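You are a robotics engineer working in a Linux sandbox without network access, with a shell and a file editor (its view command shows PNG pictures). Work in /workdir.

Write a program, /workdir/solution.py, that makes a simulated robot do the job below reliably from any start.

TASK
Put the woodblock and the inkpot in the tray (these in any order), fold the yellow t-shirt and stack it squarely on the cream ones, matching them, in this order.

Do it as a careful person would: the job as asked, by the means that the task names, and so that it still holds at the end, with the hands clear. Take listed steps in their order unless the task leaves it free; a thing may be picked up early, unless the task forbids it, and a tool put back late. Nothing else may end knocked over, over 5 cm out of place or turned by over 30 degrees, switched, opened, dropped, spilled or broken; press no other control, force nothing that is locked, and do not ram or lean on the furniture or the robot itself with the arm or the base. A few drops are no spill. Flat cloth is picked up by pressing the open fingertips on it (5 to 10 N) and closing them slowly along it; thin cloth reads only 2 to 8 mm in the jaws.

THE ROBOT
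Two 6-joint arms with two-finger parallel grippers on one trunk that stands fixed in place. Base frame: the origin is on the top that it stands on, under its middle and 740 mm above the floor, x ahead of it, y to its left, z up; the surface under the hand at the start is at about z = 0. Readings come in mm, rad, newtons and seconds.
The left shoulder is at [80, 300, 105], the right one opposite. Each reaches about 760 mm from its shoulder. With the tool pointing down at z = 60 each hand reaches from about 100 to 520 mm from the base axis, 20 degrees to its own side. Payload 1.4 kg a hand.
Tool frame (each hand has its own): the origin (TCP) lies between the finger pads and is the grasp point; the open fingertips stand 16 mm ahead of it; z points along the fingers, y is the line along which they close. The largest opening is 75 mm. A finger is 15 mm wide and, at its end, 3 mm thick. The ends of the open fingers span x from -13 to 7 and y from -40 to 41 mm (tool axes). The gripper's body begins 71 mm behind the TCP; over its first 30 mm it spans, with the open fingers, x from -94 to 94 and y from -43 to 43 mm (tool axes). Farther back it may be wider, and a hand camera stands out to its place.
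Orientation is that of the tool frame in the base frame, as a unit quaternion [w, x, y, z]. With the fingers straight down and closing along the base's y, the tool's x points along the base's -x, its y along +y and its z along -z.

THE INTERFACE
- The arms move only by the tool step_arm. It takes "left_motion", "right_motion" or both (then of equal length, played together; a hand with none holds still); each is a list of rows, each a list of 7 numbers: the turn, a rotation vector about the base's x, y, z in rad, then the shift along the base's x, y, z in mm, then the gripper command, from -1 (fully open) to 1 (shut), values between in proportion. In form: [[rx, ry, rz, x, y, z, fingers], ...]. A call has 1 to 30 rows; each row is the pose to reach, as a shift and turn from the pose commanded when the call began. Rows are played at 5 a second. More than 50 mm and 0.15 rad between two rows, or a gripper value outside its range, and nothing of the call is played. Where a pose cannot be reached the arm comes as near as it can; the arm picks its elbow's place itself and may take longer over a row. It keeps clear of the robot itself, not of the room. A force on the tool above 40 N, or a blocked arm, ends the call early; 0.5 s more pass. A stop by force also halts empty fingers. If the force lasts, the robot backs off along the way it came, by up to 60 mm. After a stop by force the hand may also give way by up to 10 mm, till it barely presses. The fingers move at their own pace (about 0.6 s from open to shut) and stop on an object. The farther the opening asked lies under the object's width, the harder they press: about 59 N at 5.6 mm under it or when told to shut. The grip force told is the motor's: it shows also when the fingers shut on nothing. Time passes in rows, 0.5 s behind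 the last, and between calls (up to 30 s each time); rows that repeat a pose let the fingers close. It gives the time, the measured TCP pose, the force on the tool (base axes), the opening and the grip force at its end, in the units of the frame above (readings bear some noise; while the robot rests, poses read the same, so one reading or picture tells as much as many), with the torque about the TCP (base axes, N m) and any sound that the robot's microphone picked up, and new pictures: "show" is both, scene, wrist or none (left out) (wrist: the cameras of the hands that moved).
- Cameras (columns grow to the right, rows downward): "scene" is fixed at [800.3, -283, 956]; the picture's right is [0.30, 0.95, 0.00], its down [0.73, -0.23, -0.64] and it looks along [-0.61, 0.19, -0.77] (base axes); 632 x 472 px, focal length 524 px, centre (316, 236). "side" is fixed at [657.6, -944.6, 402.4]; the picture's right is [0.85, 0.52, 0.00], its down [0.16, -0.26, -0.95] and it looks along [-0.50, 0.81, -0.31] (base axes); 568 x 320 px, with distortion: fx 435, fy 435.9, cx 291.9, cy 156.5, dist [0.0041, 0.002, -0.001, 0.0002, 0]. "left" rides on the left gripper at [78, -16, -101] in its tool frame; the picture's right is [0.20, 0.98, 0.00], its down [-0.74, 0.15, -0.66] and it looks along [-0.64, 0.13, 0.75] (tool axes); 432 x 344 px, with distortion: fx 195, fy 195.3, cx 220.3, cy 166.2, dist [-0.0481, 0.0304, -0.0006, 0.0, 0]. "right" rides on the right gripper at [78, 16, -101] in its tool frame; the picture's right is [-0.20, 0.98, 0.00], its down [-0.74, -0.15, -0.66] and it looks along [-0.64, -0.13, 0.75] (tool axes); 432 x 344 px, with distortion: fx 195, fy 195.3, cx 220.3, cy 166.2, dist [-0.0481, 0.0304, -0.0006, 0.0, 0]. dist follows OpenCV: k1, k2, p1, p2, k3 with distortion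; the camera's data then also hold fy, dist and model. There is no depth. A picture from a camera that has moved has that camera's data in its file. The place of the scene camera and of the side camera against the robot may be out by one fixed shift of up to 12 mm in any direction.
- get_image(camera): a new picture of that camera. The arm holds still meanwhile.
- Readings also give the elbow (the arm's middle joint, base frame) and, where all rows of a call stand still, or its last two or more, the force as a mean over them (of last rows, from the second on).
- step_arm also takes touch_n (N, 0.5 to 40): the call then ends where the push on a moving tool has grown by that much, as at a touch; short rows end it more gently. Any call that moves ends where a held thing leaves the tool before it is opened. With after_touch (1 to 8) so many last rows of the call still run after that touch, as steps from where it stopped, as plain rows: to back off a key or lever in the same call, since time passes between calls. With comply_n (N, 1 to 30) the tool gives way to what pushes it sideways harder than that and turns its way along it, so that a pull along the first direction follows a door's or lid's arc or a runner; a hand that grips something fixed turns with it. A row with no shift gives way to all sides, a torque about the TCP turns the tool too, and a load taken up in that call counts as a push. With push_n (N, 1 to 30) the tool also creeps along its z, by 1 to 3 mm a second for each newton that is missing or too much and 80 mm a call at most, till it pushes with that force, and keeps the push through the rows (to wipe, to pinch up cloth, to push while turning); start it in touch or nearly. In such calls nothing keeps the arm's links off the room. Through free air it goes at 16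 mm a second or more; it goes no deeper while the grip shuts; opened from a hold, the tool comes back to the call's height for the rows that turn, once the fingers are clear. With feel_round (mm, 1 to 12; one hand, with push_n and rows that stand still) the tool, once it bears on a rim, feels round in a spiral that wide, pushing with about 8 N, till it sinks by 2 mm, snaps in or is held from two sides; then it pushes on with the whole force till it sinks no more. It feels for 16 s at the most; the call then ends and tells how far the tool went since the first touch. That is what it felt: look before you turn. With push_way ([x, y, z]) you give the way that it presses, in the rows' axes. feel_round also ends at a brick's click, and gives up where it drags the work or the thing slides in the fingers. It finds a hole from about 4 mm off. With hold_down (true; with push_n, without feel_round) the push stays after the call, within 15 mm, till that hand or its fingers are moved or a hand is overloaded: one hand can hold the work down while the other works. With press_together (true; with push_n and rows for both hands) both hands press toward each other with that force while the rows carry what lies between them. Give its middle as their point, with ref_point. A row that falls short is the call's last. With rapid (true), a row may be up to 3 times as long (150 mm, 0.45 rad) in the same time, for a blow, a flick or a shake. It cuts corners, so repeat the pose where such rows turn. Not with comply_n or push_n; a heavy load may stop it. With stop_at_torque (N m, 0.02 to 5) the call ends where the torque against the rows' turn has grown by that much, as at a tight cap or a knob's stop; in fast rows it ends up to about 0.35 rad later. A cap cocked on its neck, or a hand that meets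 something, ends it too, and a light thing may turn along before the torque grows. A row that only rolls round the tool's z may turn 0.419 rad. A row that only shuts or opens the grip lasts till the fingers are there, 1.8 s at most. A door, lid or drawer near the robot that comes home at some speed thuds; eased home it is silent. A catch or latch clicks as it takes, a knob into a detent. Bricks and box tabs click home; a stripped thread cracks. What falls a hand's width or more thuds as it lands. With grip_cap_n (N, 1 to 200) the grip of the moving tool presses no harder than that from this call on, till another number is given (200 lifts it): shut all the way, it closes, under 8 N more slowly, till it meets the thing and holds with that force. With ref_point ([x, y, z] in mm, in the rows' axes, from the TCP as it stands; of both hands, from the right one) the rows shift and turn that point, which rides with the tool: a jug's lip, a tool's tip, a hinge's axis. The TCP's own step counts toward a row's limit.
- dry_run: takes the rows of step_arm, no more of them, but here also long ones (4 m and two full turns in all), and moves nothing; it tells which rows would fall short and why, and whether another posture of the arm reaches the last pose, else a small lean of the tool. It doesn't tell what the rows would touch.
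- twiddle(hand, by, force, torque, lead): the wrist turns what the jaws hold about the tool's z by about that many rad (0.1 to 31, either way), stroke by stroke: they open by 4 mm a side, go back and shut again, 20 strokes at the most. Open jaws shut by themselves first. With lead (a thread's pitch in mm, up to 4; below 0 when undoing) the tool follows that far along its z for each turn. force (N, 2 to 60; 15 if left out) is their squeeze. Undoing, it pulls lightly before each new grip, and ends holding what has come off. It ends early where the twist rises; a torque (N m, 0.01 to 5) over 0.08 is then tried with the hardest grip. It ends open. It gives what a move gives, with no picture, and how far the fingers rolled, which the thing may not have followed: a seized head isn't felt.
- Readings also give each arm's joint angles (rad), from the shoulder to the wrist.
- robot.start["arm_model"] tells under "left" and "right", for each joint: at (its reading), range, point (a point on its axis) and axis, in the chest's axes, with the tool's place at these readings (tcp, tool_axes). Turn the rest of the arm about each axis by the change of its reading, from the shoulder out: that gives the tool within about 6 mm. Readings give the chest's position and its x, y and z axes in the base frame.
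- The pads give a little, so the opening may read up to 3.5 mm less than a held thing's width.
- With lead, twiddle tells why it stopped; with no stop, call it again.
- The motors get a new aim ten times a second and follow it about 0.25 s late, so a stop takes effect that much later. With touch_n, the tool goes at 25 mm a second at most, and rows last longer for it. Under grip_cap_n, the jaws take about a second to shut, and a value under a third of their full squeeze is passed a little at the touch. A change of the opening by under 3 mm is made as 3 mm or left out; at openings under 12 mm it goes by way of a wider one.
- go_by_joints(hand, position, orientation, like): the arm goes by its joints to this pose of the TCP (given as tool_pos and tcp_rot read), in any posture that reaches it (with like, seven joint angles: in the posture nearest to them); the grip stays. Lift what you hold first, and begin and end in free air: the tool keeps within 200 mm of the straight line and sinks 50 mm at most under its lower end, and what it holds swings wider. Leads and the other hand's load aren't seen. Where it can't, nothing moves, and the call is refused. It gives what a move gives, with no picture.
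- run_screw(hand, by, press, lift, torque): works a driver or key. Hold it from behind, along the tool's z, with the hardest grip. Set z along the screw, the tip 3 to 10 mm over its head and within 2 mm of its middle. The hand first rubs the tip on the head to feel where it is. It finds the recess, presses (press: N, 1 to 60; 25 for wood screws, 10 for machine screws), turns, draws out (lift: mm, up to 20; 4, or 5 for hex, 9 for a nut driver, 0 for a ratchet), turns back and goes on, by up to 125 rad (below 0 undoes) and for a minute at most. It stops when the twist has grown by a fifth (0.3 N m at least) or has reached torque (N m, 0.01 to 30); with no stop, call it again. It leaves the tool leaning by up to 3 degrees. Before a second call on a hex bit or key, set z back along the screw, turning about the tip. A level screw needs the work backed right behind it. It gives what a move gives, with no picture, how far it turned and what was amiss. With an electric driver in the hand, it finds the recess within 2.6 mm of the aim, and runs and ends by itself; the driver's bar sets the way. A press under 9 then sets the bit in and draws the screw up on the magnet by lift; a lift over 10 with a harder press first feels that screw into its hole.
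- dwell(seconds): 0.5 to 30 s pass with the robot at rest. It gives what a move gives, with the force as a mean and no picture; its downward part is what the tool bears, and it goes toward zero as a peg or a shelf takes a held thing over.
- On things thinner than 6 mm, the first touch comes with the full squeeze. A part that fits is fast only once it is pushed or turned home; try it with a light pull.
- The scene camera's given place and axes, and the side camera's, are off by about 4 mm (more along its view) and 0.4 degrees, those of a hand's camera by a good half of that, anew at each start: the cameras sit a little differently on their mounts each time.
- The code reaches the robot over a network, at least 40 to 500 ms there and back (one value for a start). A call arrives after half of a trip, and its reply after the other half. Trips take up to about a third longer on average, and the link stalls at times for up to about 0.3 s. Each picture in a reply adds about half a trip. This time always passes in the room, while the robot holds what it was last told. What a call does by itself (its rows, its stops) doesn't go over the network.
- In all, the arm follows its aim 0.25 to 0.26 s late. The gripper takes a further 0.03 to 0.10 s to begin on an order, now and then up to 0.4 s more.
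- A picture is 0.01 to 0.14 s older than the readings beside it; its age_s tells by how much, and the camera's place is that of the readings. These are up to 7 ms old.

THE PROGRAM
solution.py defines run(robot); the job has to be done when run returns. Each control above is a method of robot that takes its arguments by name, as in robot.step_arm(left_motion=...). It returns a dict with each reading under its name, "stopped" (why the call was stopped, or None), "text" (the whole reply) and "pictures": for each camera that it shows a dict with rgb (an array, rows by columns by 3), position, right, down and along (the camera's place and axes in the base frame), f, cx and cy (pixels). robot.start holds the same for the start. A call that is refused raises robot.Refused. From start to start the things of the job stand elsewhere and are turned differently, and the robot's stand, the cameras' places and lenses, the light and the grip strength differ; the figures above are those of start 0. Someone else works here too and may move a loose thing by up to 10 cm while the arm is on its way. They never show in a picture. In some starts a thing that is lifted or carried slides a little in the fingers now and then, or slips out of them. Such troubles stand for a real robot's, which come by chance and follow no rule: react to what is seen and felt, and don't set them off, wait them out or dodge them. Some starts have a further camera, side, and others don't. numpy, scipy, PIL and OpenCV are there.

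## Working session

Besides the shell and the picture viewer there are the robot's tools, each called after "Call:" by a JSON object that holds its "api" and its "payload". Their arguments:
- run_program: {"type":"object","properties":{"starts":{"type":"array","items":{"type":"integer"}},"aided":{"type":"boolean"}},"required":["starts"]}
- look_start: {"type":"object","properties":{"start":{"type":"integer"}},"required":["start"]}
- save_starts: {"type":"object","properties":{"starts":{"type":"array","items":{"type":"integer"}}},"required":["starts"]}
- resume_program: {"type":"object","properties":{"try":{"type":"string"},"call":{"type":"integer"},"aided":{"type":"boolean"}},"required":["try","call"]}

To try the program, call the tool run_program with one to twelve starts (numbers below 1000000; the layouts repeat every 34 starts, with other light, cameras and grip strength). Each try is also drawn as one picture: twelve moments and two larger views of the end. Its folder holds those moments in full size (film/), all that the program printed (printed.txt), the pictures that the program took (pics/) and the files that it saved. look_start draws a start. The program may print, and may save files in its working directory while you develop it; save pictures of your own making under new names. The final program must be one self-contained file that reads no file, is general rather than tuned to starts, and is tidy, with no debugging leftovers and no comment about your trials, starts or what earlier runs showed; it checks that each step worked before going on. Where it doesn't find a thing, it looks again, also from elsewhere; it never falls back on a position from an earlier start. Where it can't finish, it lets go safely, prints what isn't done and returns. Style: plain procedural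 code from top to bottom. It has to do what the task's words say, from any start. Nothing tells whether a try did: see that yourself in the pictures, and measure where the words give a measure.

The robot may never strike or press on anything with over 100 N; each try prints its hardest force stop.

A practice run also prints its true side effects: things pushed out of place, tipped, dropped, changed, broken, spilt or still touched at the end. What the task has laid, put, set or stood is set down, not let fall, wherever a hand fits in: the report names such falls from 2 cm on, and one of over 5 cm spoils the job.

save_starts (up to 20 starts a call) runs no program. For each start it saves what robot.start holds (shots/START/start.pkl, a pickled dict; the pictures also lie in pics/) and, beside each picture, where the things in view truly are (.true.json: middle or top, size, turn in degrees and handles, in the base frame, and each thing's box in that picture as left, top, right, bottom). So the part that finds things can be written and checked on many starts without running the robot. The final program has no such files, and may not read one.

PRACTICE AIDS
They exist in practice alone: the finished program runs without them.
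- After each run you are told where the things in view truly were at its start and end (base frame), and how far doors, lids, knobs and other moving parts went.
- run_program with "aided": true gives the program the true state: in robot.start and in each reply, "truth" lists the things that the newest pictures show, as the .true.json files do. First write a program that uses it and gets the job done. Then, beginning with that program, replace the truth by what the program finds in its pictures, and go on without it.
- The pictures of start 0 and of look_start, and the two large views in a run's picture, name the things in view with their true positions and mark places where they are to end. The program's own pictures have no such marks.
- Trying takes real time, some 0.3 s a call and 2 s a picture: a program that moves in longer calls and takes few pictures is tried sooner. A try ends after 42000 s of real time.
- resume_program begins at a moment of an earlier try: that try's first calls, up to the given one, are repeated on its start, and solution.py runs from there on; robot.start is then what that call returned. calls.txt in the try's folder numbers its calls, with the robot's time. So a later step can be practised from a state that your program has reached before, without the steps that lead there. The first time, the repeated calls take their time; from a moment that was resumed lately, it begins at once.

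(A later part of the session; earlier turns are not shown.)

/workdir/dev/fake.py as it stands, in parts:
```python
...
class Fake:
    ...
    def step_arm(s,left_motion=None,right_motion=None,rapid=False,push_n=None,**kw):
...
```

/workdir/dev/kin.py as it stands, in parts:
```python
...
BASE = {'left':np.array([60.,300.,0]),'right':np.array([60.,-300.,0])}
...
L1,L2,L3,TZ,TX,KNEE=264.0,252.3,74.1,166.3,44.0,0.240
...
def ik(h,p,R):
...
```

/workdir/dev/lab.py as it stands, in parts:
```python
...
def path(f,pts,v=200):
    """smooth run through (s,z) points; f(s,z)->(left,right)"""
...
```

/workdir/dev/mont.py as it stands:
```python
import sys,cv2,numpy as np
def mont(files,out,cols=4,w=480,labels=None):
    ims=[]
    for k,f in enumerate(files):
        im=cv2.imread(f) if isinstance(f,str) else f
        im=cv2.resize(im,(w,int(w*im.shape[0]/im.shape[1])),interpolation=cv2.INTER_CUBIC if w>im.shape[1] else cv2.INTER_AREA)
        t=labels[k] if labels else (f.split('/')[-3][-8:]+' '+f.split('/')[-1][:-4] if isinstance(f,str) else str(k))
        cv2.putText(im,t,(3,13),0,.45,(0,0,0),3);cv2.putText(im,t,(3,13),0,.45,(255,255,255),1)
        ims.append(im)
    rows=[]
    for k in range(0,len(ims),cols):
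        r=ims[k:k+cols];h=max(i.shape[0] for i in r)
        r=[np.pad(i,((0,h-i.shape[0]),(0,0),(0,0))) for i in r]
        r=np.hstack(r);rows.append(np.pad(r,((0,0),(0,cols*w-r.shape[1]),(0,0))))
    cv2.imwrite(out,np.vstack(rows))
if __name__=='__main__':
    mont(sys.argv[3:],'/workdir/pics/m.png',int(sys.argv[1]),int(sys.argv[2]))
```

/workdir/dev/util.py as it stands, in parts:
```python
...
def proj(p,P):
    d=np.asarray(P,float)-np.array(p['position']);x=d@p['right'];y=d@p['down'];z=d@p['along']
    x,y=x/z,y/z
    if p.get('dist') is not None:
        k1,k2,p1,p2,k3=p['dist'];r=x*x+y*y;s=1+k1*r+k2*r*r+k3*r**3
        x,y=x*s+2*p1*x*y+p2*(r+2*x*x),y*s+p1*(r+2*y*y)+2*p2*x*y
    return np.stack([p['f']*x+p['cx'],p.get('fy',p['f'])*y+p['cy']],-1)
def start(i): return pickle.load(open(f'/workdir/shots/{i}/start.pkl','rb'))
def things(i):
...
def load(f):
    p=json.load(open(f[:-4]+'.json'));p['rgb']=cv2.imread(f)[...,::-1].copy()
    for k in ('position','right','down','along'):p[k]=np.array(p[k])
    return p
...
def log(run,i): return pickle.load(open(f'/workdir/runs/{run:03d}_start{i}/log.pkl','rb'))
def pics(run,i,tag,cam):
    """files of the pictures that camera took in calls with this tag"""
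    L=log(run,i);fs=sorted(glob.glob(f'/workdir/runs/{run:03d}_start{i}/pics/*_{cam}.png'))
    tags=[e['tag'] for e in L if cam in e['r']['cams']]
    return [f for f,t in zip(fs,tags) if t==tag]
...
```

View /workdir/pics/m.png

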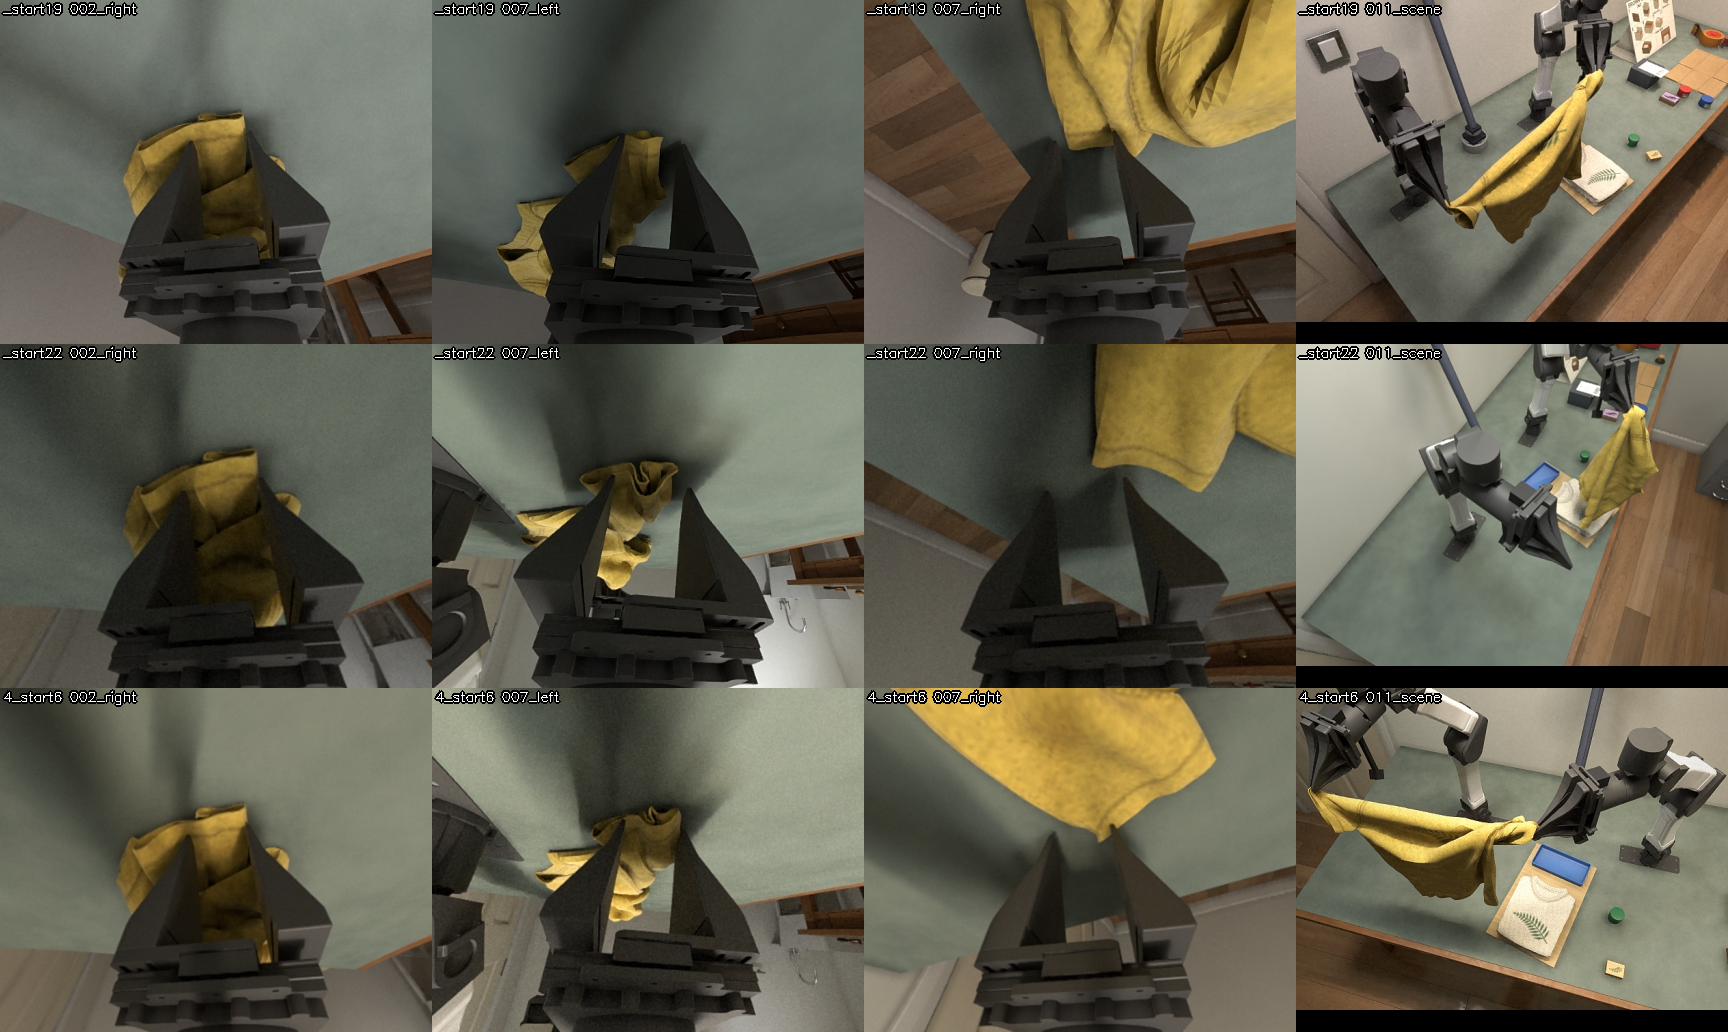

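```bash
cd /workdir; python3 dev/mont.py 3 632 $(for i in 9 13 18 20 21 23 26 30 31; do echo shots/$i/pics/000_scene.png; done); cat > /tmp/v.py <<'E'
import sys;sys.path.insert(0,'dev')
from util import *
for i in range(34):
    T=things(i);s=start(i);f=lambda n:'%4d %4d'%tuple(T[n]['centre'][:2])
    print('%2d'%i,'cam',np.round(s['pictures']['scene']['position']).astype(int),'heap',f('yellow t-shirt'),'pile',f('cream1'),'ax %3d'%((T['cream1']['yaw'])%180-90),'tray',f('tray'),'ink',f('inkpot'),'blk',f('woodblock'),int(T['woodblock']['yaw']))
E
python3 /tmp/v.py
```

```text
 0 cam [ 800 -283  956] heap  266 -548 pile  359   42 ax  -2 tray  166   48 ink  363  303 blk  477  329 -90
 1 cam [674 774 831] heap  354 -316 pile  431  231 ax -18 tray  247  291 ink  369  470 blk  525  487 -99
 2 cam [ 954 -460  645] heap  174 -576 pile  401   40 ax   0 tray  208   39 ink  345  228 blk  435  218 -82
 3 cam [ 854 -547  713] heap  362 -516 pile  430  -12 ax  -9 tray  239   18 ink  377  233 blk  469  236 -113
 4 cam [ 815 -619  749] heap  300 -626 pile  412   34 ax  -2 tray  219   41 ink  352  205 blk  417  227 -98
 5 cam [ 876 -187  816] heap  316 -449 pile  415   97 ax   1 tray  221   92 ink  319  304 blk  424  295 -64
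 6 cam [735  -6 944] heap  183 -599 pile  362  -27 ax -12 tray  172   13 ink  306  204 blk  462  216 -93
 7 cam [1237 -542  876] heap  213 -518 pile  394   28 ax  -1 tray  201   31 ink  328  274 blk  472  314 -93
 8 cam [591 821 831] heap  277 -207 pile  453  308 ax   0 tray  260  307 ink  375  519 blk  487  557 -61
 9 cam [-138 -718  840] heap  160 -522 pile  339   78 ax   7 tray  147   53 ink  286  262 blk  424  279 -105
10 cam [ 604 1093 1072] heap  346 -192 pile  421  364 ax   8 tray  230  336 ink  377  566 blk  496  589 -72
11 cam [345 975 989] heap  277 -409 pile  409  147 ax  13 tray  221  102 ink  405  384 blk  469  356 -86
12 cam [1245 -338  914] heap  213 -536 pile  366   27 ax   2 tray  172   21 ink  360  197 blk  459  205 -82
13 cam [    4 -1033  1030] heap  320 -493 pile  382   62 ax  -1 tray  188   64 ink  325  303 blk  413  340 -105
14 cam [1113 -491 1012] heap  213 -529 pile  368   34 ax -12 tray  179   75 ink  343  276 blk  413  316 -69
15 cam [ 620 -588  853] heap  324 -491 pile  388   93 ax  14 tray  200   47 ink  351  307 blk  483  276 -99
16 cam [ 921 -177  850] heap  239 -659 pile  370  -19 ax  -5 tray  177   -2 ink  342  230 blk  475  235 -87
17 cam [ 810 -322  852] heap  195 -592 pile  353   -2 ax   2 tray  160   -8 ink  297  261 blk  423  232 -113
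18 cam [ -38 -611  923] heap  323 -510 pile  373   79 ax   9 tray  182   49 ink  379  313 blk  479  284 -85
19 cam [ 710 -493  881] heap  312 -372 pile  410  190 ax  -5 tray  218  206 ink  429  446 blk  524  440 -121
20 cam [ -73 -651  972] heap  225 -648 pile  364  -21 ax  -2 tray  170  -15 ink  322  236 blk  398  214 -75
21 cam [  19 -737  896] heap  148 -576 pile  342    5 ax   7 tray  150  -19 ink  282  274 blk  433  279 -105
22 cam [ 416 -649  941] heap  189 -551 pile  389  -15 ax -15 tray  202   34 ink  326  237 blk  478  219 -89
23 cam [ 105 -630  887] heap  273 -422 pile  433  110 ax  -8 tray  241  138 ink  365  348 blk  460  314 -82
24 cam [ 873 -585 1184] heap  197 -521 pile  404  100 ax   7 tray  212   78 ink  345  315 blk  450  298 -78
25 cam [1099 -564 1016] heap  300 -613 pile  398    7 ax   6 tray  205  -13 ink  309  199 blk  405  220 -78
26 cam [ -89 -735  758] heap  285 -526 pile  387   58 ax  -4 tray  194   71 ink  348  332 blk  473  271 -121
27 cam [1533 -194 1228] heap  209 -607 pile  371   -3 ax  -2 tray  178    4 ink  330  233 blk  463  187 -98
28 cam [ 838 -389  838] heap  242 -522 pile  378    4 ax  -8 tray  186   32 ink  345  224 blk  458  229 -93
29 cam [864 343 957] heap  346 -286 pile  463  376 ax   3 tray  270  366 ink  375  552 blk  465  569 -88
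30 cam [  88 -666  951] heap  225 -582 pile  370   -3 ax  -8 tray  179   24 ink  352  189 blk  451  213 -70
31 cam [ -85 -741  824] heap  259 -514 pile  356   91 ax  21 tray  175   21 ink  327  290 blk  411  303 -92
32 cam [ 865 -477  767] heap  227 -595 pile  407   36 ax  -2 tray  214   43 ink  324  224 blk  451  197 -96
33 cam [ 920 -549  664] heap  240 -550 pile  402   20 ax  -3 tray  208   31 ink  378  198 blk  479  221 -113
```

View /workdir/pics/m.png

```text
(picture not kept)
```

```bash
cd /workdir; python3 - <<'E'
import sys;sys.path.insert(0,'dev')
from util import *
L=log(4,19)
for e in L:
    if e['tag'] in('pinchC0','lay'): print(e['r']['text'][:1800]);print({k:v for k,v in e['r'].items() if k not in('text','truth')}.keys());print('-----')
print(L[2]['r']['cams'])
for i in (19,22,6,8):
    L=log(4,i);print(i,[(e['tag'],round(e['r'].get('time_s',0),1),round(e['wall']-L[0]['wall'])) for e in L])
E
tail -5 runs/004_start19/calls.txt | cut -c1-300
```

```text
time_s: 8.3
left_tool_pos: [299.2, 149.7, 199.4]
left_tcp_rot: [0.076, 0.258, 0.963, -0.024]
left_force: [0.3, 1.1, -0.5]
left_mean force: [-0.31, -0.11, -0.29]
left_moment: [0.0, -0.02, 0.02]
left_grip_width: 75.0
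left_gripper_force: 0.2
left_joint angles: [0.555, 0.105, 0.0, 1.4, 1.478, 1.569, 0.031]
left_elbow: [99.9, 274.8, 367.9]
right_tool_pos: [261.2, -280.2, 18.4]
right_tcp_rot: [-0.002, 0.37, 0.929, -0.003]
right_force: [-0.9, -0.9, 7.3]
right_mean force: [-0.15, -0.51, 4.4]
right_moment: [-0.1, 0.04, 0.01]
right_grip_width: 3.4
right_gripper_force: 51.2
right_joint angles: [-0.042, -0.045, 0.0, 2.309, 0.885, 1.574, 0.717]
right_elbow: [68.1, -299.9, 369.1]
right joints allow a turn about the tool's z of: [1.222, -2.967]
chest position: [0.0, 0.0, 105.1]
chest axes: [[1.0, 0.0, 0.0001], [0.0, 1.0, -0.0001], [-0.0001, 0.0001, 1.0]]
dict_keys(['stopped', 'time_s', 'left_tool_pos', 'left_tcp_rot', 'left_force', 'left_mean force', 'left_moment', 'left_grip_width', 'left_gripper_force', 'left_joint angles', 'left_elbow', 'right_tool_pos', 'right_tcp_rot', 'right_force', 'right_mean force', 'right_moment', 'right_grip_width', 'right_gripper_force', 'right_joint angles', 'right_elbow', "right joints allow a turn about the tool's z of", 'chest position', 'chest axes', 'cams'])
-----
time_s: 38.6
left_tool_pos: [166.8, 35.6, 32.9]
left_tcp_rot: [0.001, 0.563, 0.827, 0.0]
left_force: [0.0, -1.1, 0.5]
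left_moment: [0.01, 0.0, 0.04]
left_grip_width: 4.0
left_gripper_force: 40.1
left_joint angles: [1.189, 0.274, 0.0, 1.883, 0.981, 1.573, -0.007]
left_elbow: [94.2, 215.1, 359.1]
right_tool_pos: [178.4, -393.9, 55.3]
right_tcp_rot: [0.0, 0.323, 0.946, 0.0]
right_force: [0.7, -0.7, 0.4]
right_moment: [0.01, 0.01, 0.07]
right_grip_width: 2.9
right_gripper_force: 44.5
right_joint angles: [-0.667, -0.265, 0.0, 2.334, 1.072, 1.571, -0.01]
right_elbow: [21.0, -270.0, 359.9]
right hand out of reach, approached as far as the arm can: row 19 (row 19: the arm would meet the robot's body; short by 13.0 mm and 0.035 rad)
left joints allow a turn about the tool's z of: [2.094, -2.094]
right joints allow a turn about the tool's z of: [2.269, 0.0]
chest position: [0.0, 0.0, 105.1]
chest axes: [[1.0, 0.0, 0.0], [0.0, 1.0, 0.0], [0.0, 0.0, 1.0]]
dict_keys(['stopped', 'time_s', 'left_tool_pos', 'left_tcp_rot', 'left_force', 'left_moment', 'left_grip_width', 'left_gripper_force', 'left_joint angles', 'left_elbow', 'right_tool_pos', 'right_tcp_rot', 'right_force', 'right_moment', 'right_grip_width', 'right_gripper_force', 'right_joint angles', 'right_elbow', 'right hand out of reach, approached as far as the arm can', "left joints allow a turn about the tool's z of", "right joints allow a turn about the tool's z of", 'chest position', 'chest axes', 'cams'])
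-----
{'right': {'position': array([ 218.8, -213.6,  135.5]), 'right': array([0.8224, 0.5689, 0.0058]), 'down': array([ 0.4247, -0.6206,  0.6591]), 'along': array([ 0.3786, -0.5396, -0.752 ]), 'f': 195.0, 'cx': 220.3, 'cy': 166.2, 'fy': 195.3, 'dist': array([-0.0481,  0.0304, -0.0006,  0.    ,  0.    ]), 'model': 'radial', 'age_s': 0.05}}
19 [('start', 0.0, 0), ('look', 2.2, 12), ('toC', 4.8, 63), ('pinchC0', 8.3, 379), ('dragC', 11.2, 606), ('letC', 14.4, 753), ('toCD', 17.1, 799), ('pinchCD', 25.7, 1462), ('lift', 30.1, 1718), ('', 0, 1751), ('stretch', 32.8, 1827), ('', 0, 1864), ('lay', 38.6, 2037), ('let', 42.9, 2113), ('', 0, 2116)]
22 [('start', 0.0, 0), ('look', 2.0, 11), ('toC', 3.7, 76), ('pinchC0', 8.1, 505), ('dragC', 10.1, 668), ('letC', 12.7, 765), ('toCD', 15.3, 801), ('pinchCD', 19.8, 1126), ('lift', 23.7, 1423), ('', 0, 1436), ('stretch', 25.6, 1537), ('', 0, 1550), ('lay', 31.1, 1844), ('let', 34.4, 1948), ('', 0, 1950)]
6 [('start', 0.0, 0), ('look', 2.1, 11), ('toC', 4.2, 61), ('pinchC0', 12.5, 700), ('dragC', 15.7, 980), ('letC', 18.4, 1114), ('toCD', 21.4, 1163), ('pinchCD', 25.0, 1394), ('lift', 29.5, 1790), ('', 0, 1894), ('stretch', 31.9, 2104), ('', 0, 2158), ('shake', 35.0, 2267), ('lay', 39.8, 2381), ('let', 43.8, 2433), ('', 0, 2435)]
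8 [('start', 0.0, 0), ('look', 2.1, 13), ('toCD', 4.8, 63), ('pinchCD', 18.5, 1428), ('lift', 22.7, 1730), ('', 0, 1756), ('stretch', 25.4, 1829), ('', 0, 1854), ('lay', 30.8, 2035), ('let', 35.1, 2107), ('', 0, 2110)]
10 32.8 s step_arm
11 33.7 s get_image
12 38.6 s step_arm
13 42.9 s step_arm
14 43.7 s get_image
```

```bash
cd /workdir; python3 - <<'E'
import sys;sys.path.insert(0,'dev')
from util import *;from kin import *
np.set_printoptions(precision=1,suppress=True,linewidth=150)
D=[]
for i in (8,10,29,1,19,0,22,6,15,17,28,24):
    for e in log(4,i):
        if not isinstance(e['args'],dict) or 'pinch' in e['tag'] or 'let' in e['tag'] or 'out of' in e['r']['text']: continue
        for h in BASE:
            if h+'_motion' in e['args']:
                c=e['cmd'][h];q=ik(h,c['p'],c['R'])[0];p=np.array(e['r'][h+'_tool_pos']);m=ik(h,p,Rot.from_quat(np.roll(e['r'][h+'_tcp_rot'],-1)).as_matrix())[0]
                D.append((np.degrees(q[2]-KNEE),np.degrees(m[2]-KNEE),np.degrees(q[1]),np.degrees(q[3]),c['p'][2],p[2]-c['p'][2],np.linalg.norm(p-c['p']),e['tag'] in('look','toC','toCD')))
D=np.array(D);D=D[np.argsort(D[:,0])];print(D[::3])
E
```

```text
[[ 16.   23.8  63.3  77.   26.    1.3  16.2   0. ]
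 [ 16.1  29.1   5.9  63.5 520.  -15.7  15.7   0. ]
 [ 16.4  26.1   5.8  63.1 520.  -12.   14.7   0. ]
 [ 16.4  41.2  16.4  45.1 520.  -39.4  39.6   0. ]
 [ 16.8  30.9  20.7  35.9 520.  -23.1  23.4   0. ]
 [ 17.   28.1   9.4  56.9 520.  -12.1  13.7   0. ]
 [ 17.3  33.7  20.4  35.7 520.  -27.6  29.4   0. ]
 [ 17.5  30.    9.   56.6 520.  -14.9  15.9   0. ]
 [ 18.3  36.5  18.7  37.5 520.  -26.4  26.5   0. ]
 [ 19.5  44.8  15.5  41.7 520.  -44.8  45.1   0. ]
 [ 19.8  29.3   7.4  55.7 520.  -11.9  12.3   0. ]
 [ 20.2  30.9   4.6  59.4 520.  -14.4  14.7   0. ]
 [ 20.9  32.9   4.1  59.3 520.  -16.3  16.4   0. ]
 [ 21.   30.    7.7  53.5 520.   -9.    9.4   0. ]
 [ 21.1  33.7  21.9  26.3 520.  -22.6  23.    0. ]
 [ 21.1  35.7  21.9  26.3 520.  -26.8  27.9   0. ]
 [ 21.3  26.3   7.6  53.4 520.   -7.1  10.3   0. ]
 [ 21.5  33.1   3.2  59.9 520.  -19.   21.9   0. ]
 [ 21.5  33.8   3.6  59.2 520.  -16.9  19.4   0. ]
 [ 21.6  28.3   5.   57.  520.  -11.7  12.6   0. ]
 [ 21.6  30.6   5.   57.  520.   -9.7   9.8   0. ]
 [ 21.7  33.5   3.4  59.2 520.  -17.   17.    0. ]
 [ 33.4  36.6  54.3  53.8  32.   -2.4   3.9   1. ]
 [ 35.5  33.4  52.8  78.   32.    3.5   4.5   1. ]
 [ 37.9  35.9  53.4  42.9  32.   -0.6   3.6   1. ]
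 [ 43.3  43.5  48.   69.9  32.    3.8   3.9   1. ]
 [ 60.   57.7  -0.9  84.1 260.    2.9   5.9   1. ]
 [ 60.9  60.8  -1.8  84.2 260.    0.2   2.2   1. ]
 [ 64.4  65.5  36.1  65.8  32.   -1.4   1.9   1. ]
 [ 66.1  66.4   6.2  85.  200.    0.    3.2   1. ]
 [ 66.1  64.7   6.2  85.  200.    4.5   6.    1. ]
 [ 66.1  66.4   6.2  85.  200.   -0.8   1.    1. ]
 [ 66.1  65.9   6.2  85.  200.   -1.9   5.    1. ]
 [ 67.3  66.4  -9.1  85.  260.    0.8   3.3   1. ]
 [ 69.3  68.3  33.   63.9  32.    4.3   5.5   1. ]
 [ 72.7  72.5 -15.7  84.2 260.    0.5   2.1   1. ]
 [ 75.4  74.7  29.1  61.7  32.   -1.8   3.7   1. ]
 [ 79.9  82.7  27.1  59.3  26.   -4.3   8.    0. ]
 [ 91.4  92.   19.   55.8  26.   -3.6   9.7   0. ]
 [102.3 101.8   9.3  54.6  32.    1.4   2.9   1. ]
 [108.6 108.9   5.2  52.5  26.   -5.7   6.6   0. ]
 [110.5 110.    3.4  52.4  26.   -4.1   8.5   0. ]
 [116.9 115.9  -4.6  53.9  32.    3.4   5.1   1. ]
 [118.5 118.5  -6.4  54.1  32.    1.1   1.4   1. ]
 [121.3 120.7  -7.4  52.3  24.    0.    5.7   0. ]
 [127.4 127.2 -15.2  54.   24.   -0.6   2.7   0. ]]
```

```bash
mkdir -p /workdir/src; cd /workdir/src; cat > a_arms.py <<'E'
import cv2
import numpy as np
from scipy.spatial.transform import Rotation

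# Lengths are in mm and angles in degrees, in the base frame.
HANDS = ("left", "right")
OTHER = {"left": "right", "right": "left"}
BASE = {"left": np.array([60.0, 300.0, 0.0]), "right": np.array([60.0, -300.0, 0.0])}
DOWN = np.diag([-1.0, 1.0, -1.0])
TIP = 16.0
UPPER_ARM, FOREARM, WRIST, KNEE = 264.0, 252.3, 74.1, 0.24
WRIST_TO_TIP = np.array([44.0, 0.0, 166.3 + TIP])
LIMITS = np.array([[-2.58, 2.58], [-1.536, 2.059], [0.035, 3.054],
                   [-1.536, 1.536], [-1.536, 1.536], [-2.059, 2.059]])
# Balls that cover a hand (tool axes, from the fingertips) and their radii; the arm's balls follow.
HAND_BALLS = np.array([[-3, 0, -18], [-22, 0, -58], [-44, -26, -98], [-44, 26, -98], [-44, 0, -145],
                       [-44, 0, -185], [78, 0, -120], [25, 0, -140]], float)
RADII = np.array([18, 34, 34, 34, 40, 44, 22, 18, 46, 38, 38, 42, 50, 38, 38, 46], float)
LEANS, SWAYS = np.arange(-45.0, 106.0, 5.0), np.arange(-75.0, 76.0, 5.0)

now = {}


class Trouble(Exception):
    """A step has failed in a way that trying again has not mended."""


# ---------------------------------------------------------------- geometry

def wrap(angle):
    return (angle + 180.0) % 360.0 - 180.0


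def unit(heading):
    return np.array([np.cos(np.radians(heading)), np.sin(np.radians(heading))])


def heading_of(vector):
    return np.degrees(np.arctan2(vector[1], vector[0]))


def placed(frame, along, across):
    """The point so far along a frame's axis and so far to its left; a frame is (x, y, heading)."""
    return np.asarray(frame[:2]) + along * unit(frame[2]) + across * unit(frame[2] + 90)


def in_frame(frame, points):
    return (np.asarray(points)[..., :2] - frame[:2]) @ np.array([unit(frame[2]), unit(frame[2] + 90)]).T


def radial(hand, point):
    return heading_of(np.asarray(point[:2]) - BASE[hand][:2])


def attitude(yaw, lean, sway):
    """Tool axes. The fingers close along yaw + 90, lean toward yaw and sway toward yaw + 90."""
    lean, sway = np.broadcast_arrays(np.radians(lean), np.radians(sway))
    tilt = Rotation.from_rotvec(np.stack([sway, -lean, 0 * lean], -1).reshape(-1, 3)).as_matrix()
    turn = Rotation.from_rotvec([0, 0, np.radians(yaw)]).as_matrix()
    return (turn @ tilt @ DOWN).reshape(lean.shape + (3, 3))


# ---------------------------------------------------------------- the arms

def tool_axes(hand):
    return Rotation.from_quat(np.roll(now[hand + "_tcp_rot"], -1)).as_matrix()


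def tip_of(hand):
    return np.array(now[hand + "_tool_pos"]) + TIP * tool_axes(hand)[:, 2]


def attitude_of(hand):
    """Yaw, lean and sway of a hand as it stands."""
    axes = tool_axes(hand)
    pivot = np.cross([0, 0, -1], axes[:, 2])
    tilt = pivot * np.arccos(np.clip(-axes[2, 2], -1, 1)) / max(np.linalg.norm(pivot), 1e-9)
    yaw = heading_of(-Rotation.from_rotvec(-tilt).apply(axes[:, 0]))
    yaw = radial(hand, tip_of(hand)) + wrap(yaw - radial(hand, tip_of(hand)))
    return yaw, -np.degrees(tilt[:2] @ unit(yaw + 90)), np.degrees(tilt[:2] @ unit(yaw))


def arm_shape(hand, tip, axes):
    """For fingertips at tip with any number of attitudes: the strain of each, and the arm's balls."""
    wrist = tip - axes @ WRIST_TO_TIP - BASE[hand]
    swing = np.arctan2(wrist[..., 1], wrist[..., 0])
    c, s = np.cos(swing)[..., None], np.sin(swing)[..., None]
    ahead, aside = c * axes[..., 0, :] + s * axes[..., 1, :], c * axes[..., 1, :] - s * axes[..., 0, :]
    pitch = np.arctan2(ahead[..., 2], axes[..., 2, 2])
    pitch = pitch + 2 * np.pi * (pitch < -1)
    r = np.hypot(wrist[..., 0], wrist[..., 1]) - 20 - WRIST * np.sin(pitch)
    z = wrist[..., 2] - 105 - WRIST * np.cos(pitch)
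    span = np.hypot(r, z)
    bend = np.arccos(np.clip((span ** 2 - UPPER_ARM ** 2 - FOREARM ** 2) / (2 * UPPER_ARM * FOREARM), -1, 1))
    lift = np.arctan2(r, z) - np.arctan2(FOREARM * np.sin(bend), UPPER_ARM + FOREARM * np.cos(bend))
    joints = np.stack([swing, lift, bend + KNEE, pitch - lift - bend - KNEE, np.arcsin(np.clip(-aside[..., 2], -1, 1)),
                       np.arctan2(aside[..., 0], aside[..., 1])], -1)
    margin = np.minimum(joints - LIMITS[:, 0], LIMITS[:, 1] - joints).min(-1)
    elbow = UPPER_ARM * np.stack([np.sin(lift), np.cos(lift)], -1)
    knee = elbow - 55 * np.stack([np.cos(lift + bend + KNEE), -np.sin(lift + bend + KNEE)], -1)
    end = np.stack([r, z], -1)
    links = np.stack([end, (2 * end + knee) / 3, (end + 2 * knee) / 3, knee, elbow, elbow * 0.68, elbow * 0.36,
                      elbow * 0], -2) + [20, 105]
    links = np.stack([c * links[..., 0], s * links[..., 0], links[..., 1]], -1) + BASE[hand]
    balls = np.concatenate([tip + np.einsum("...ij,kj->...ki", axes, HAND_BALLS), links], -2)
    own = gap(balls[..., :8, :], RADII[:8], balls[..., -3:, :], RADII[-3:])
    pole = (np.hypot(balls[..., 0], balls[..., 1]) - RADII).min(-1) - 45
    floor = (balls[..., 2:, 2] - RADII[2:]).min(-1) - 45
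    strain = (barrier(margin, 0.16, 0.03) + barrier(UPPER_ARM + FOREARM - span, 32, 6) + barrier(own, 45, 20)
              + barrier(pole, 20, 0) + barrier(floor, 15, -25))
    return strain, balls


def barrier(value, easy, hard):
    """A cost that is 0 from easy on, 1 at hard, and grows steeply beyond."""
    excess = np.maximum((easy - value) / (easy - hard), 0)
    return excess ** 2 + 10 * np.maximum(excess - 1, 0)


def gap(balls, radii, others, other_radii):
    square = ((balls ** 2).sum(-1)[..., None] + (others ** 2).sum(-1)[..., None, :]
              - 2 * balls @ np.swapaxes(others, -1, -2))
    return (np.sqrt(np.maximum(square, 0)) - radii[:, None] - other_radii).min((-1, -2))


def crowding(balls, others):
    return barrier(gap(balls, RADII, others, RADII), 45, 12)


def balls_of(hand):
    return arm_shape(hand, tip_of(hand), tool_axes(hand))[1]


def grip_attitude(hand, point, closing, slack=30, others=None):
    """The easiest (cost, yaw, lean) with level fingertips at point, closing along about this heading."""
    best = None
    leans = np.arange(-30.0, 46.0, 5.0)
    for half_turn in (0, 180):
        for off in np.arange(-slack, slack + 1, 5):
            yaw = radial(hand, point) + wrap(closing - 90 + half_turn + off - radial(hand, point))
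            cost = (leans / 50) ** 2 + (off / 30) ** 2 + ((yaw - radial(hand, point)) / 150) ** 2
            for z in (point[2], point[2] + 35):
                strain, balls = arm_shape(hand, np.array([point[0], point[1], z]), attitude(yaw, leans, 0))
                cost = cost + strain + (0 if others is None else crowding(balls, others))
            if best is None or cost.min() < best[0]:
                best = (cost.min(), yaw, leans[cost.argmin()])
    return best


def easiest_leans(costs, first):
    """The smooth sequence of (lean, sway) from first on that has the least sum of the rows' costs."""
    total = costs[0] + ((LEANS[:, None] - first[0]) ** 2 + (SWAYS - first[1]) ** 2) / 150
    total[(abs(LEANS[:, None] - first[0]) > 18) | (abs(SWAYS - first[1]) > 18)] += 1e4
    steps = np.arange(-3, 4)
    effort = (steps[:, None] ** 2 + steps ** 2).ravel() / 12
    choices = []
    for cost in costs[1:]:
        near = np.lib.stride_tricks.sliding_window_view(np.pad(total, 3, constant_values=1e9), (7, 7))
        near = near.reshape(total.shape + (49,)) + effort
        choices.append(near.argmin(-1))
        total = near.min(-1) + cost
    cells = [np.unravel_index(total.argmin(), total.shape)]
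    for choice in reversed(choices):
        i, j = cells[-1]
        cells.append((i + choice[i, j] // 7 - 3, j + choice[i, j] % 7 - 3))
    return cells[::-1]


def sample_ways(ways, speed):
    """Rows (x, y, z, yaw, opening) through the waypoints, equally many for each hand."""
    rows = {hand: [np.array([*tip_of(hand), attitude_of(hand)[0], now["opening"][hand]])] for hand in ways}
    for k in range(max(len(way) for way in ways.values())):
        goals = {}
        for hand, way in ways.items():
            goals[hand] = rows[hand][-1].copy()
            given = way[min(k, len(way) - 1)]
            goals[hand][:len(given)] = given
        count = max(max(np.linalg.norm(goals[hand][:3] - rows[hand][-1][:3]) / (speed / 5),
                        abs(goals[hand][3] - rows[hand][-1][3]) / 15, 1) for hand in ways)
        for hand in ways:
            rows[hand] += list(np.linspace(rows[hand][-1], goals[hand], int(np.ceil(count - 0.2)) + 1)[1:])
    return {hand: np.array(rows[hand][1:]) for hand in ways}


def plan(ways, speed, leans):
    """Rows (tip, axes, opening) for each hand, leant so as to reach and to keep clear of the other arm."""
    rows = sample_ways(ways, speed)
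    spare = max([np.ceil(max(abs(attitude_of(hand)[1] - lean), abs(attitude_of(hand)[2])) / 15) - len(rows[hand])
                 for hand, lean in leans.items()] + [0])
    axes, costs, balls, chosen = {}, {}, {}, {}
    for hand in ways:
        rows[hand] = np.vstack([rows[hand][:1]] * int(spare) + [rows[hand]])
        wish = ((LEANS[:, None] - leans.get(hand, 0)) ** 2 + SWAYS ** 2) / 90 ** 2
        axes[hand] = [attitude(row[3], LEANS[:, None], SWAYS) for row in rows[hand]]
        strains, balls[hand] = zip(*[arm_shape(hand, row[:3], each) for row, each in zip(rows[hand], axes[hand])])
        costs[hand] = np.array(strains) + wish
        if hand in leans:
            costs[hand][-1] += 1e3 * (wish > 1e-6)
    count = len(rows[hand])
    taken = {hand: [balls_of(hand)] * count for hand in HANDS if hand not in ways}
    for hand in list(ways) * len(ways):
        crowd = [crowding(mine, others) for mine, others in zip(balls[hand], taken.get(OTHER[hand], []))]
        total = costs[hand] + (np.array(crowd) if crowd else 0)
        chosen[hand] = easiest_leans(total, attitude_of(hand)[1:])
        taken[hand] = [each[cell] for each, cell in zip(balls[hand], chosen[hand])]
        now.setdefault("strain", {})[hand] = [round(float(each[cell]), 1) for each, cell in zip(total, chosen[hand])]
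    return {hand: [(row[:3], each[cell], row[4]) for row, each, cell in zip(rows[hand], axes[hand], chosen[hand])]
            for hand in ways}


def play(rows, **options):
    """Runs rows (tip, axes, opening) as shifts from where the hands stand; tells whether they ran through."""
    count = len(next(iter(rows.values())))
    for first in range(0, count, 30):
        call = dict(options)
        if first + 30 < count:
            call.pop("show", None)
        for hand in rows:
            here, facing = np.array(now[hand + "_tool_pos"]), tool_axes(hand)
            motion = [[*Rotation.from_matrix(axes @ facing.T).as_rotvec(), *(tip - TIP * axes[:, 2] - here),
                       1 - opening / 37.5] for tip, axes, opening in rows[hand][first:first + 30]]
            call[hand + "_motion"] = np.array(motion).tolist()
            now["opening"][hand] = rows[hand][first:first + 30][-1][2]
        if "push_n" not in call and "touch_n" not in call:
            call["rapid"] = True
        now.update(now["robot"].step_arm(**call))
        if now["stopped"] or "out of reach" in now["text"]:
            return False
    return True


def soften(rows):
    """The rows, with more put in wherever a turn between two of them would be too long for the arm."""
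    last = {hand: (tip_of(hand), tool_axes(hand)) for hand in rows}
    result = {hand: [] for hand in rows}
    for step in zip(*rows.values()):
        turns = {hand: Rotation.from_matrix(row[1] @ last[hand][1].T).as_rotvec() for hand, row in zip(rows, step)}
        parts = 1 + int(max(np.linalg.norm(turn) for turn in turns.values()) / 0.44)
        for hand, (tip, axes, opening) in zip(rows, step):
            for share in np.arange(1, parts + 1) / parts:
                result[hand].append((last[hand][0] + share * (tip - last[hand][0]),
                                     Rotation.from_rotvec(share * turns[hand]).as_matrix() @ last[hand][1], opening))
            last[hand] = (tip, axes)
    return result


def move(ways, speed=350, leans=None, wait=0, **options):
    """Takes the fingertips through waypoints (x, y, z[, yaw[, opening]]); a hand in leans ends level with that lean."""
    rows = soften(plan(ways, speed, leans or {}))
    return play({hand: rows[hand] + rows[hand][-1:] * wait for hand in rows}, **options)
E
cd /workdir; cat > /tmp/v.py <<'E'
import sys,time;sys.path.insert(0,'dev')
import util;from mont import mont
exec(open('src/a_arms.py').read())
ims=[]
for i,tag,cam in ((19,'stretch','scene'),(6,'stretch','scene'),(22,'toCD','scene'),(0,'letC','scene'),(6,'pinchCD','scene'),(28,'pinchCD','scene'),(17,'pinchCD','scene')):
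    f=util.pics(4,i,tag,cam)
    if not f: continue
    p=util.load(f[-1]);e=[e for e in util.log(4,i) if e['tag']==tag][-1];now.update(e['r'])
    im=cv2.resize(p['rgb'][...,::-1],None,fx=1.5,fy=1.5);im=(255*(im/255.)**.6).astype(np.uint8)
    for h in HANDS:
        b=balls_of(h);uv=util.proj(p,b)*1.5;d=(b-p['position'])@p['along']
        for u,r in zip(uv,RADII*p['f']/d*1.5): cv2.circle(im,tuple(u.astype(int)),int(r),(0,0,255),1)
        a=attitude_of(h);assert np.allclose(attitude(*a),tool_axes(h),atol=1e-6)
    ims.append(im)
mont(ims[:4],'pics/m.png',2,948)
now['opening']={'left':0,'right':0}
t=time.time();r=plan({'left':[(300,-200,400,-70),(450,-150,200)],'right':[(350,-400,400,-70),(500,-350,200)]},220,{});print(time.time()-t,len(r['left']),now['strain'])
t=time.time();print(grip_attitude('left',(390,-200,0),20),time.time()-t)
E
python3 /tmp/v.py
```

```text
0.15534400939941406 17 {'left': [0.1, 0.1, 0.1, 0.2, 0.2, 0.3, 0.4, 0.4, 0.5, 0.7, 0.8, 0.7, 0.6, 0.5, 0.5, 0.4, 0.4], 'right': [0.0, 0.0, 0.0, 0.0, 0.0, 0.1, 0.1, 0.2, 0.2, 0.3, 0.4, 0.3, 0.2, 0.2, 0.1, 0.1, 0.1]}
(np.float64(1.3016428236928903), np.float64(-65.0), np.float64(35.0)) 0.010950565338134766
```

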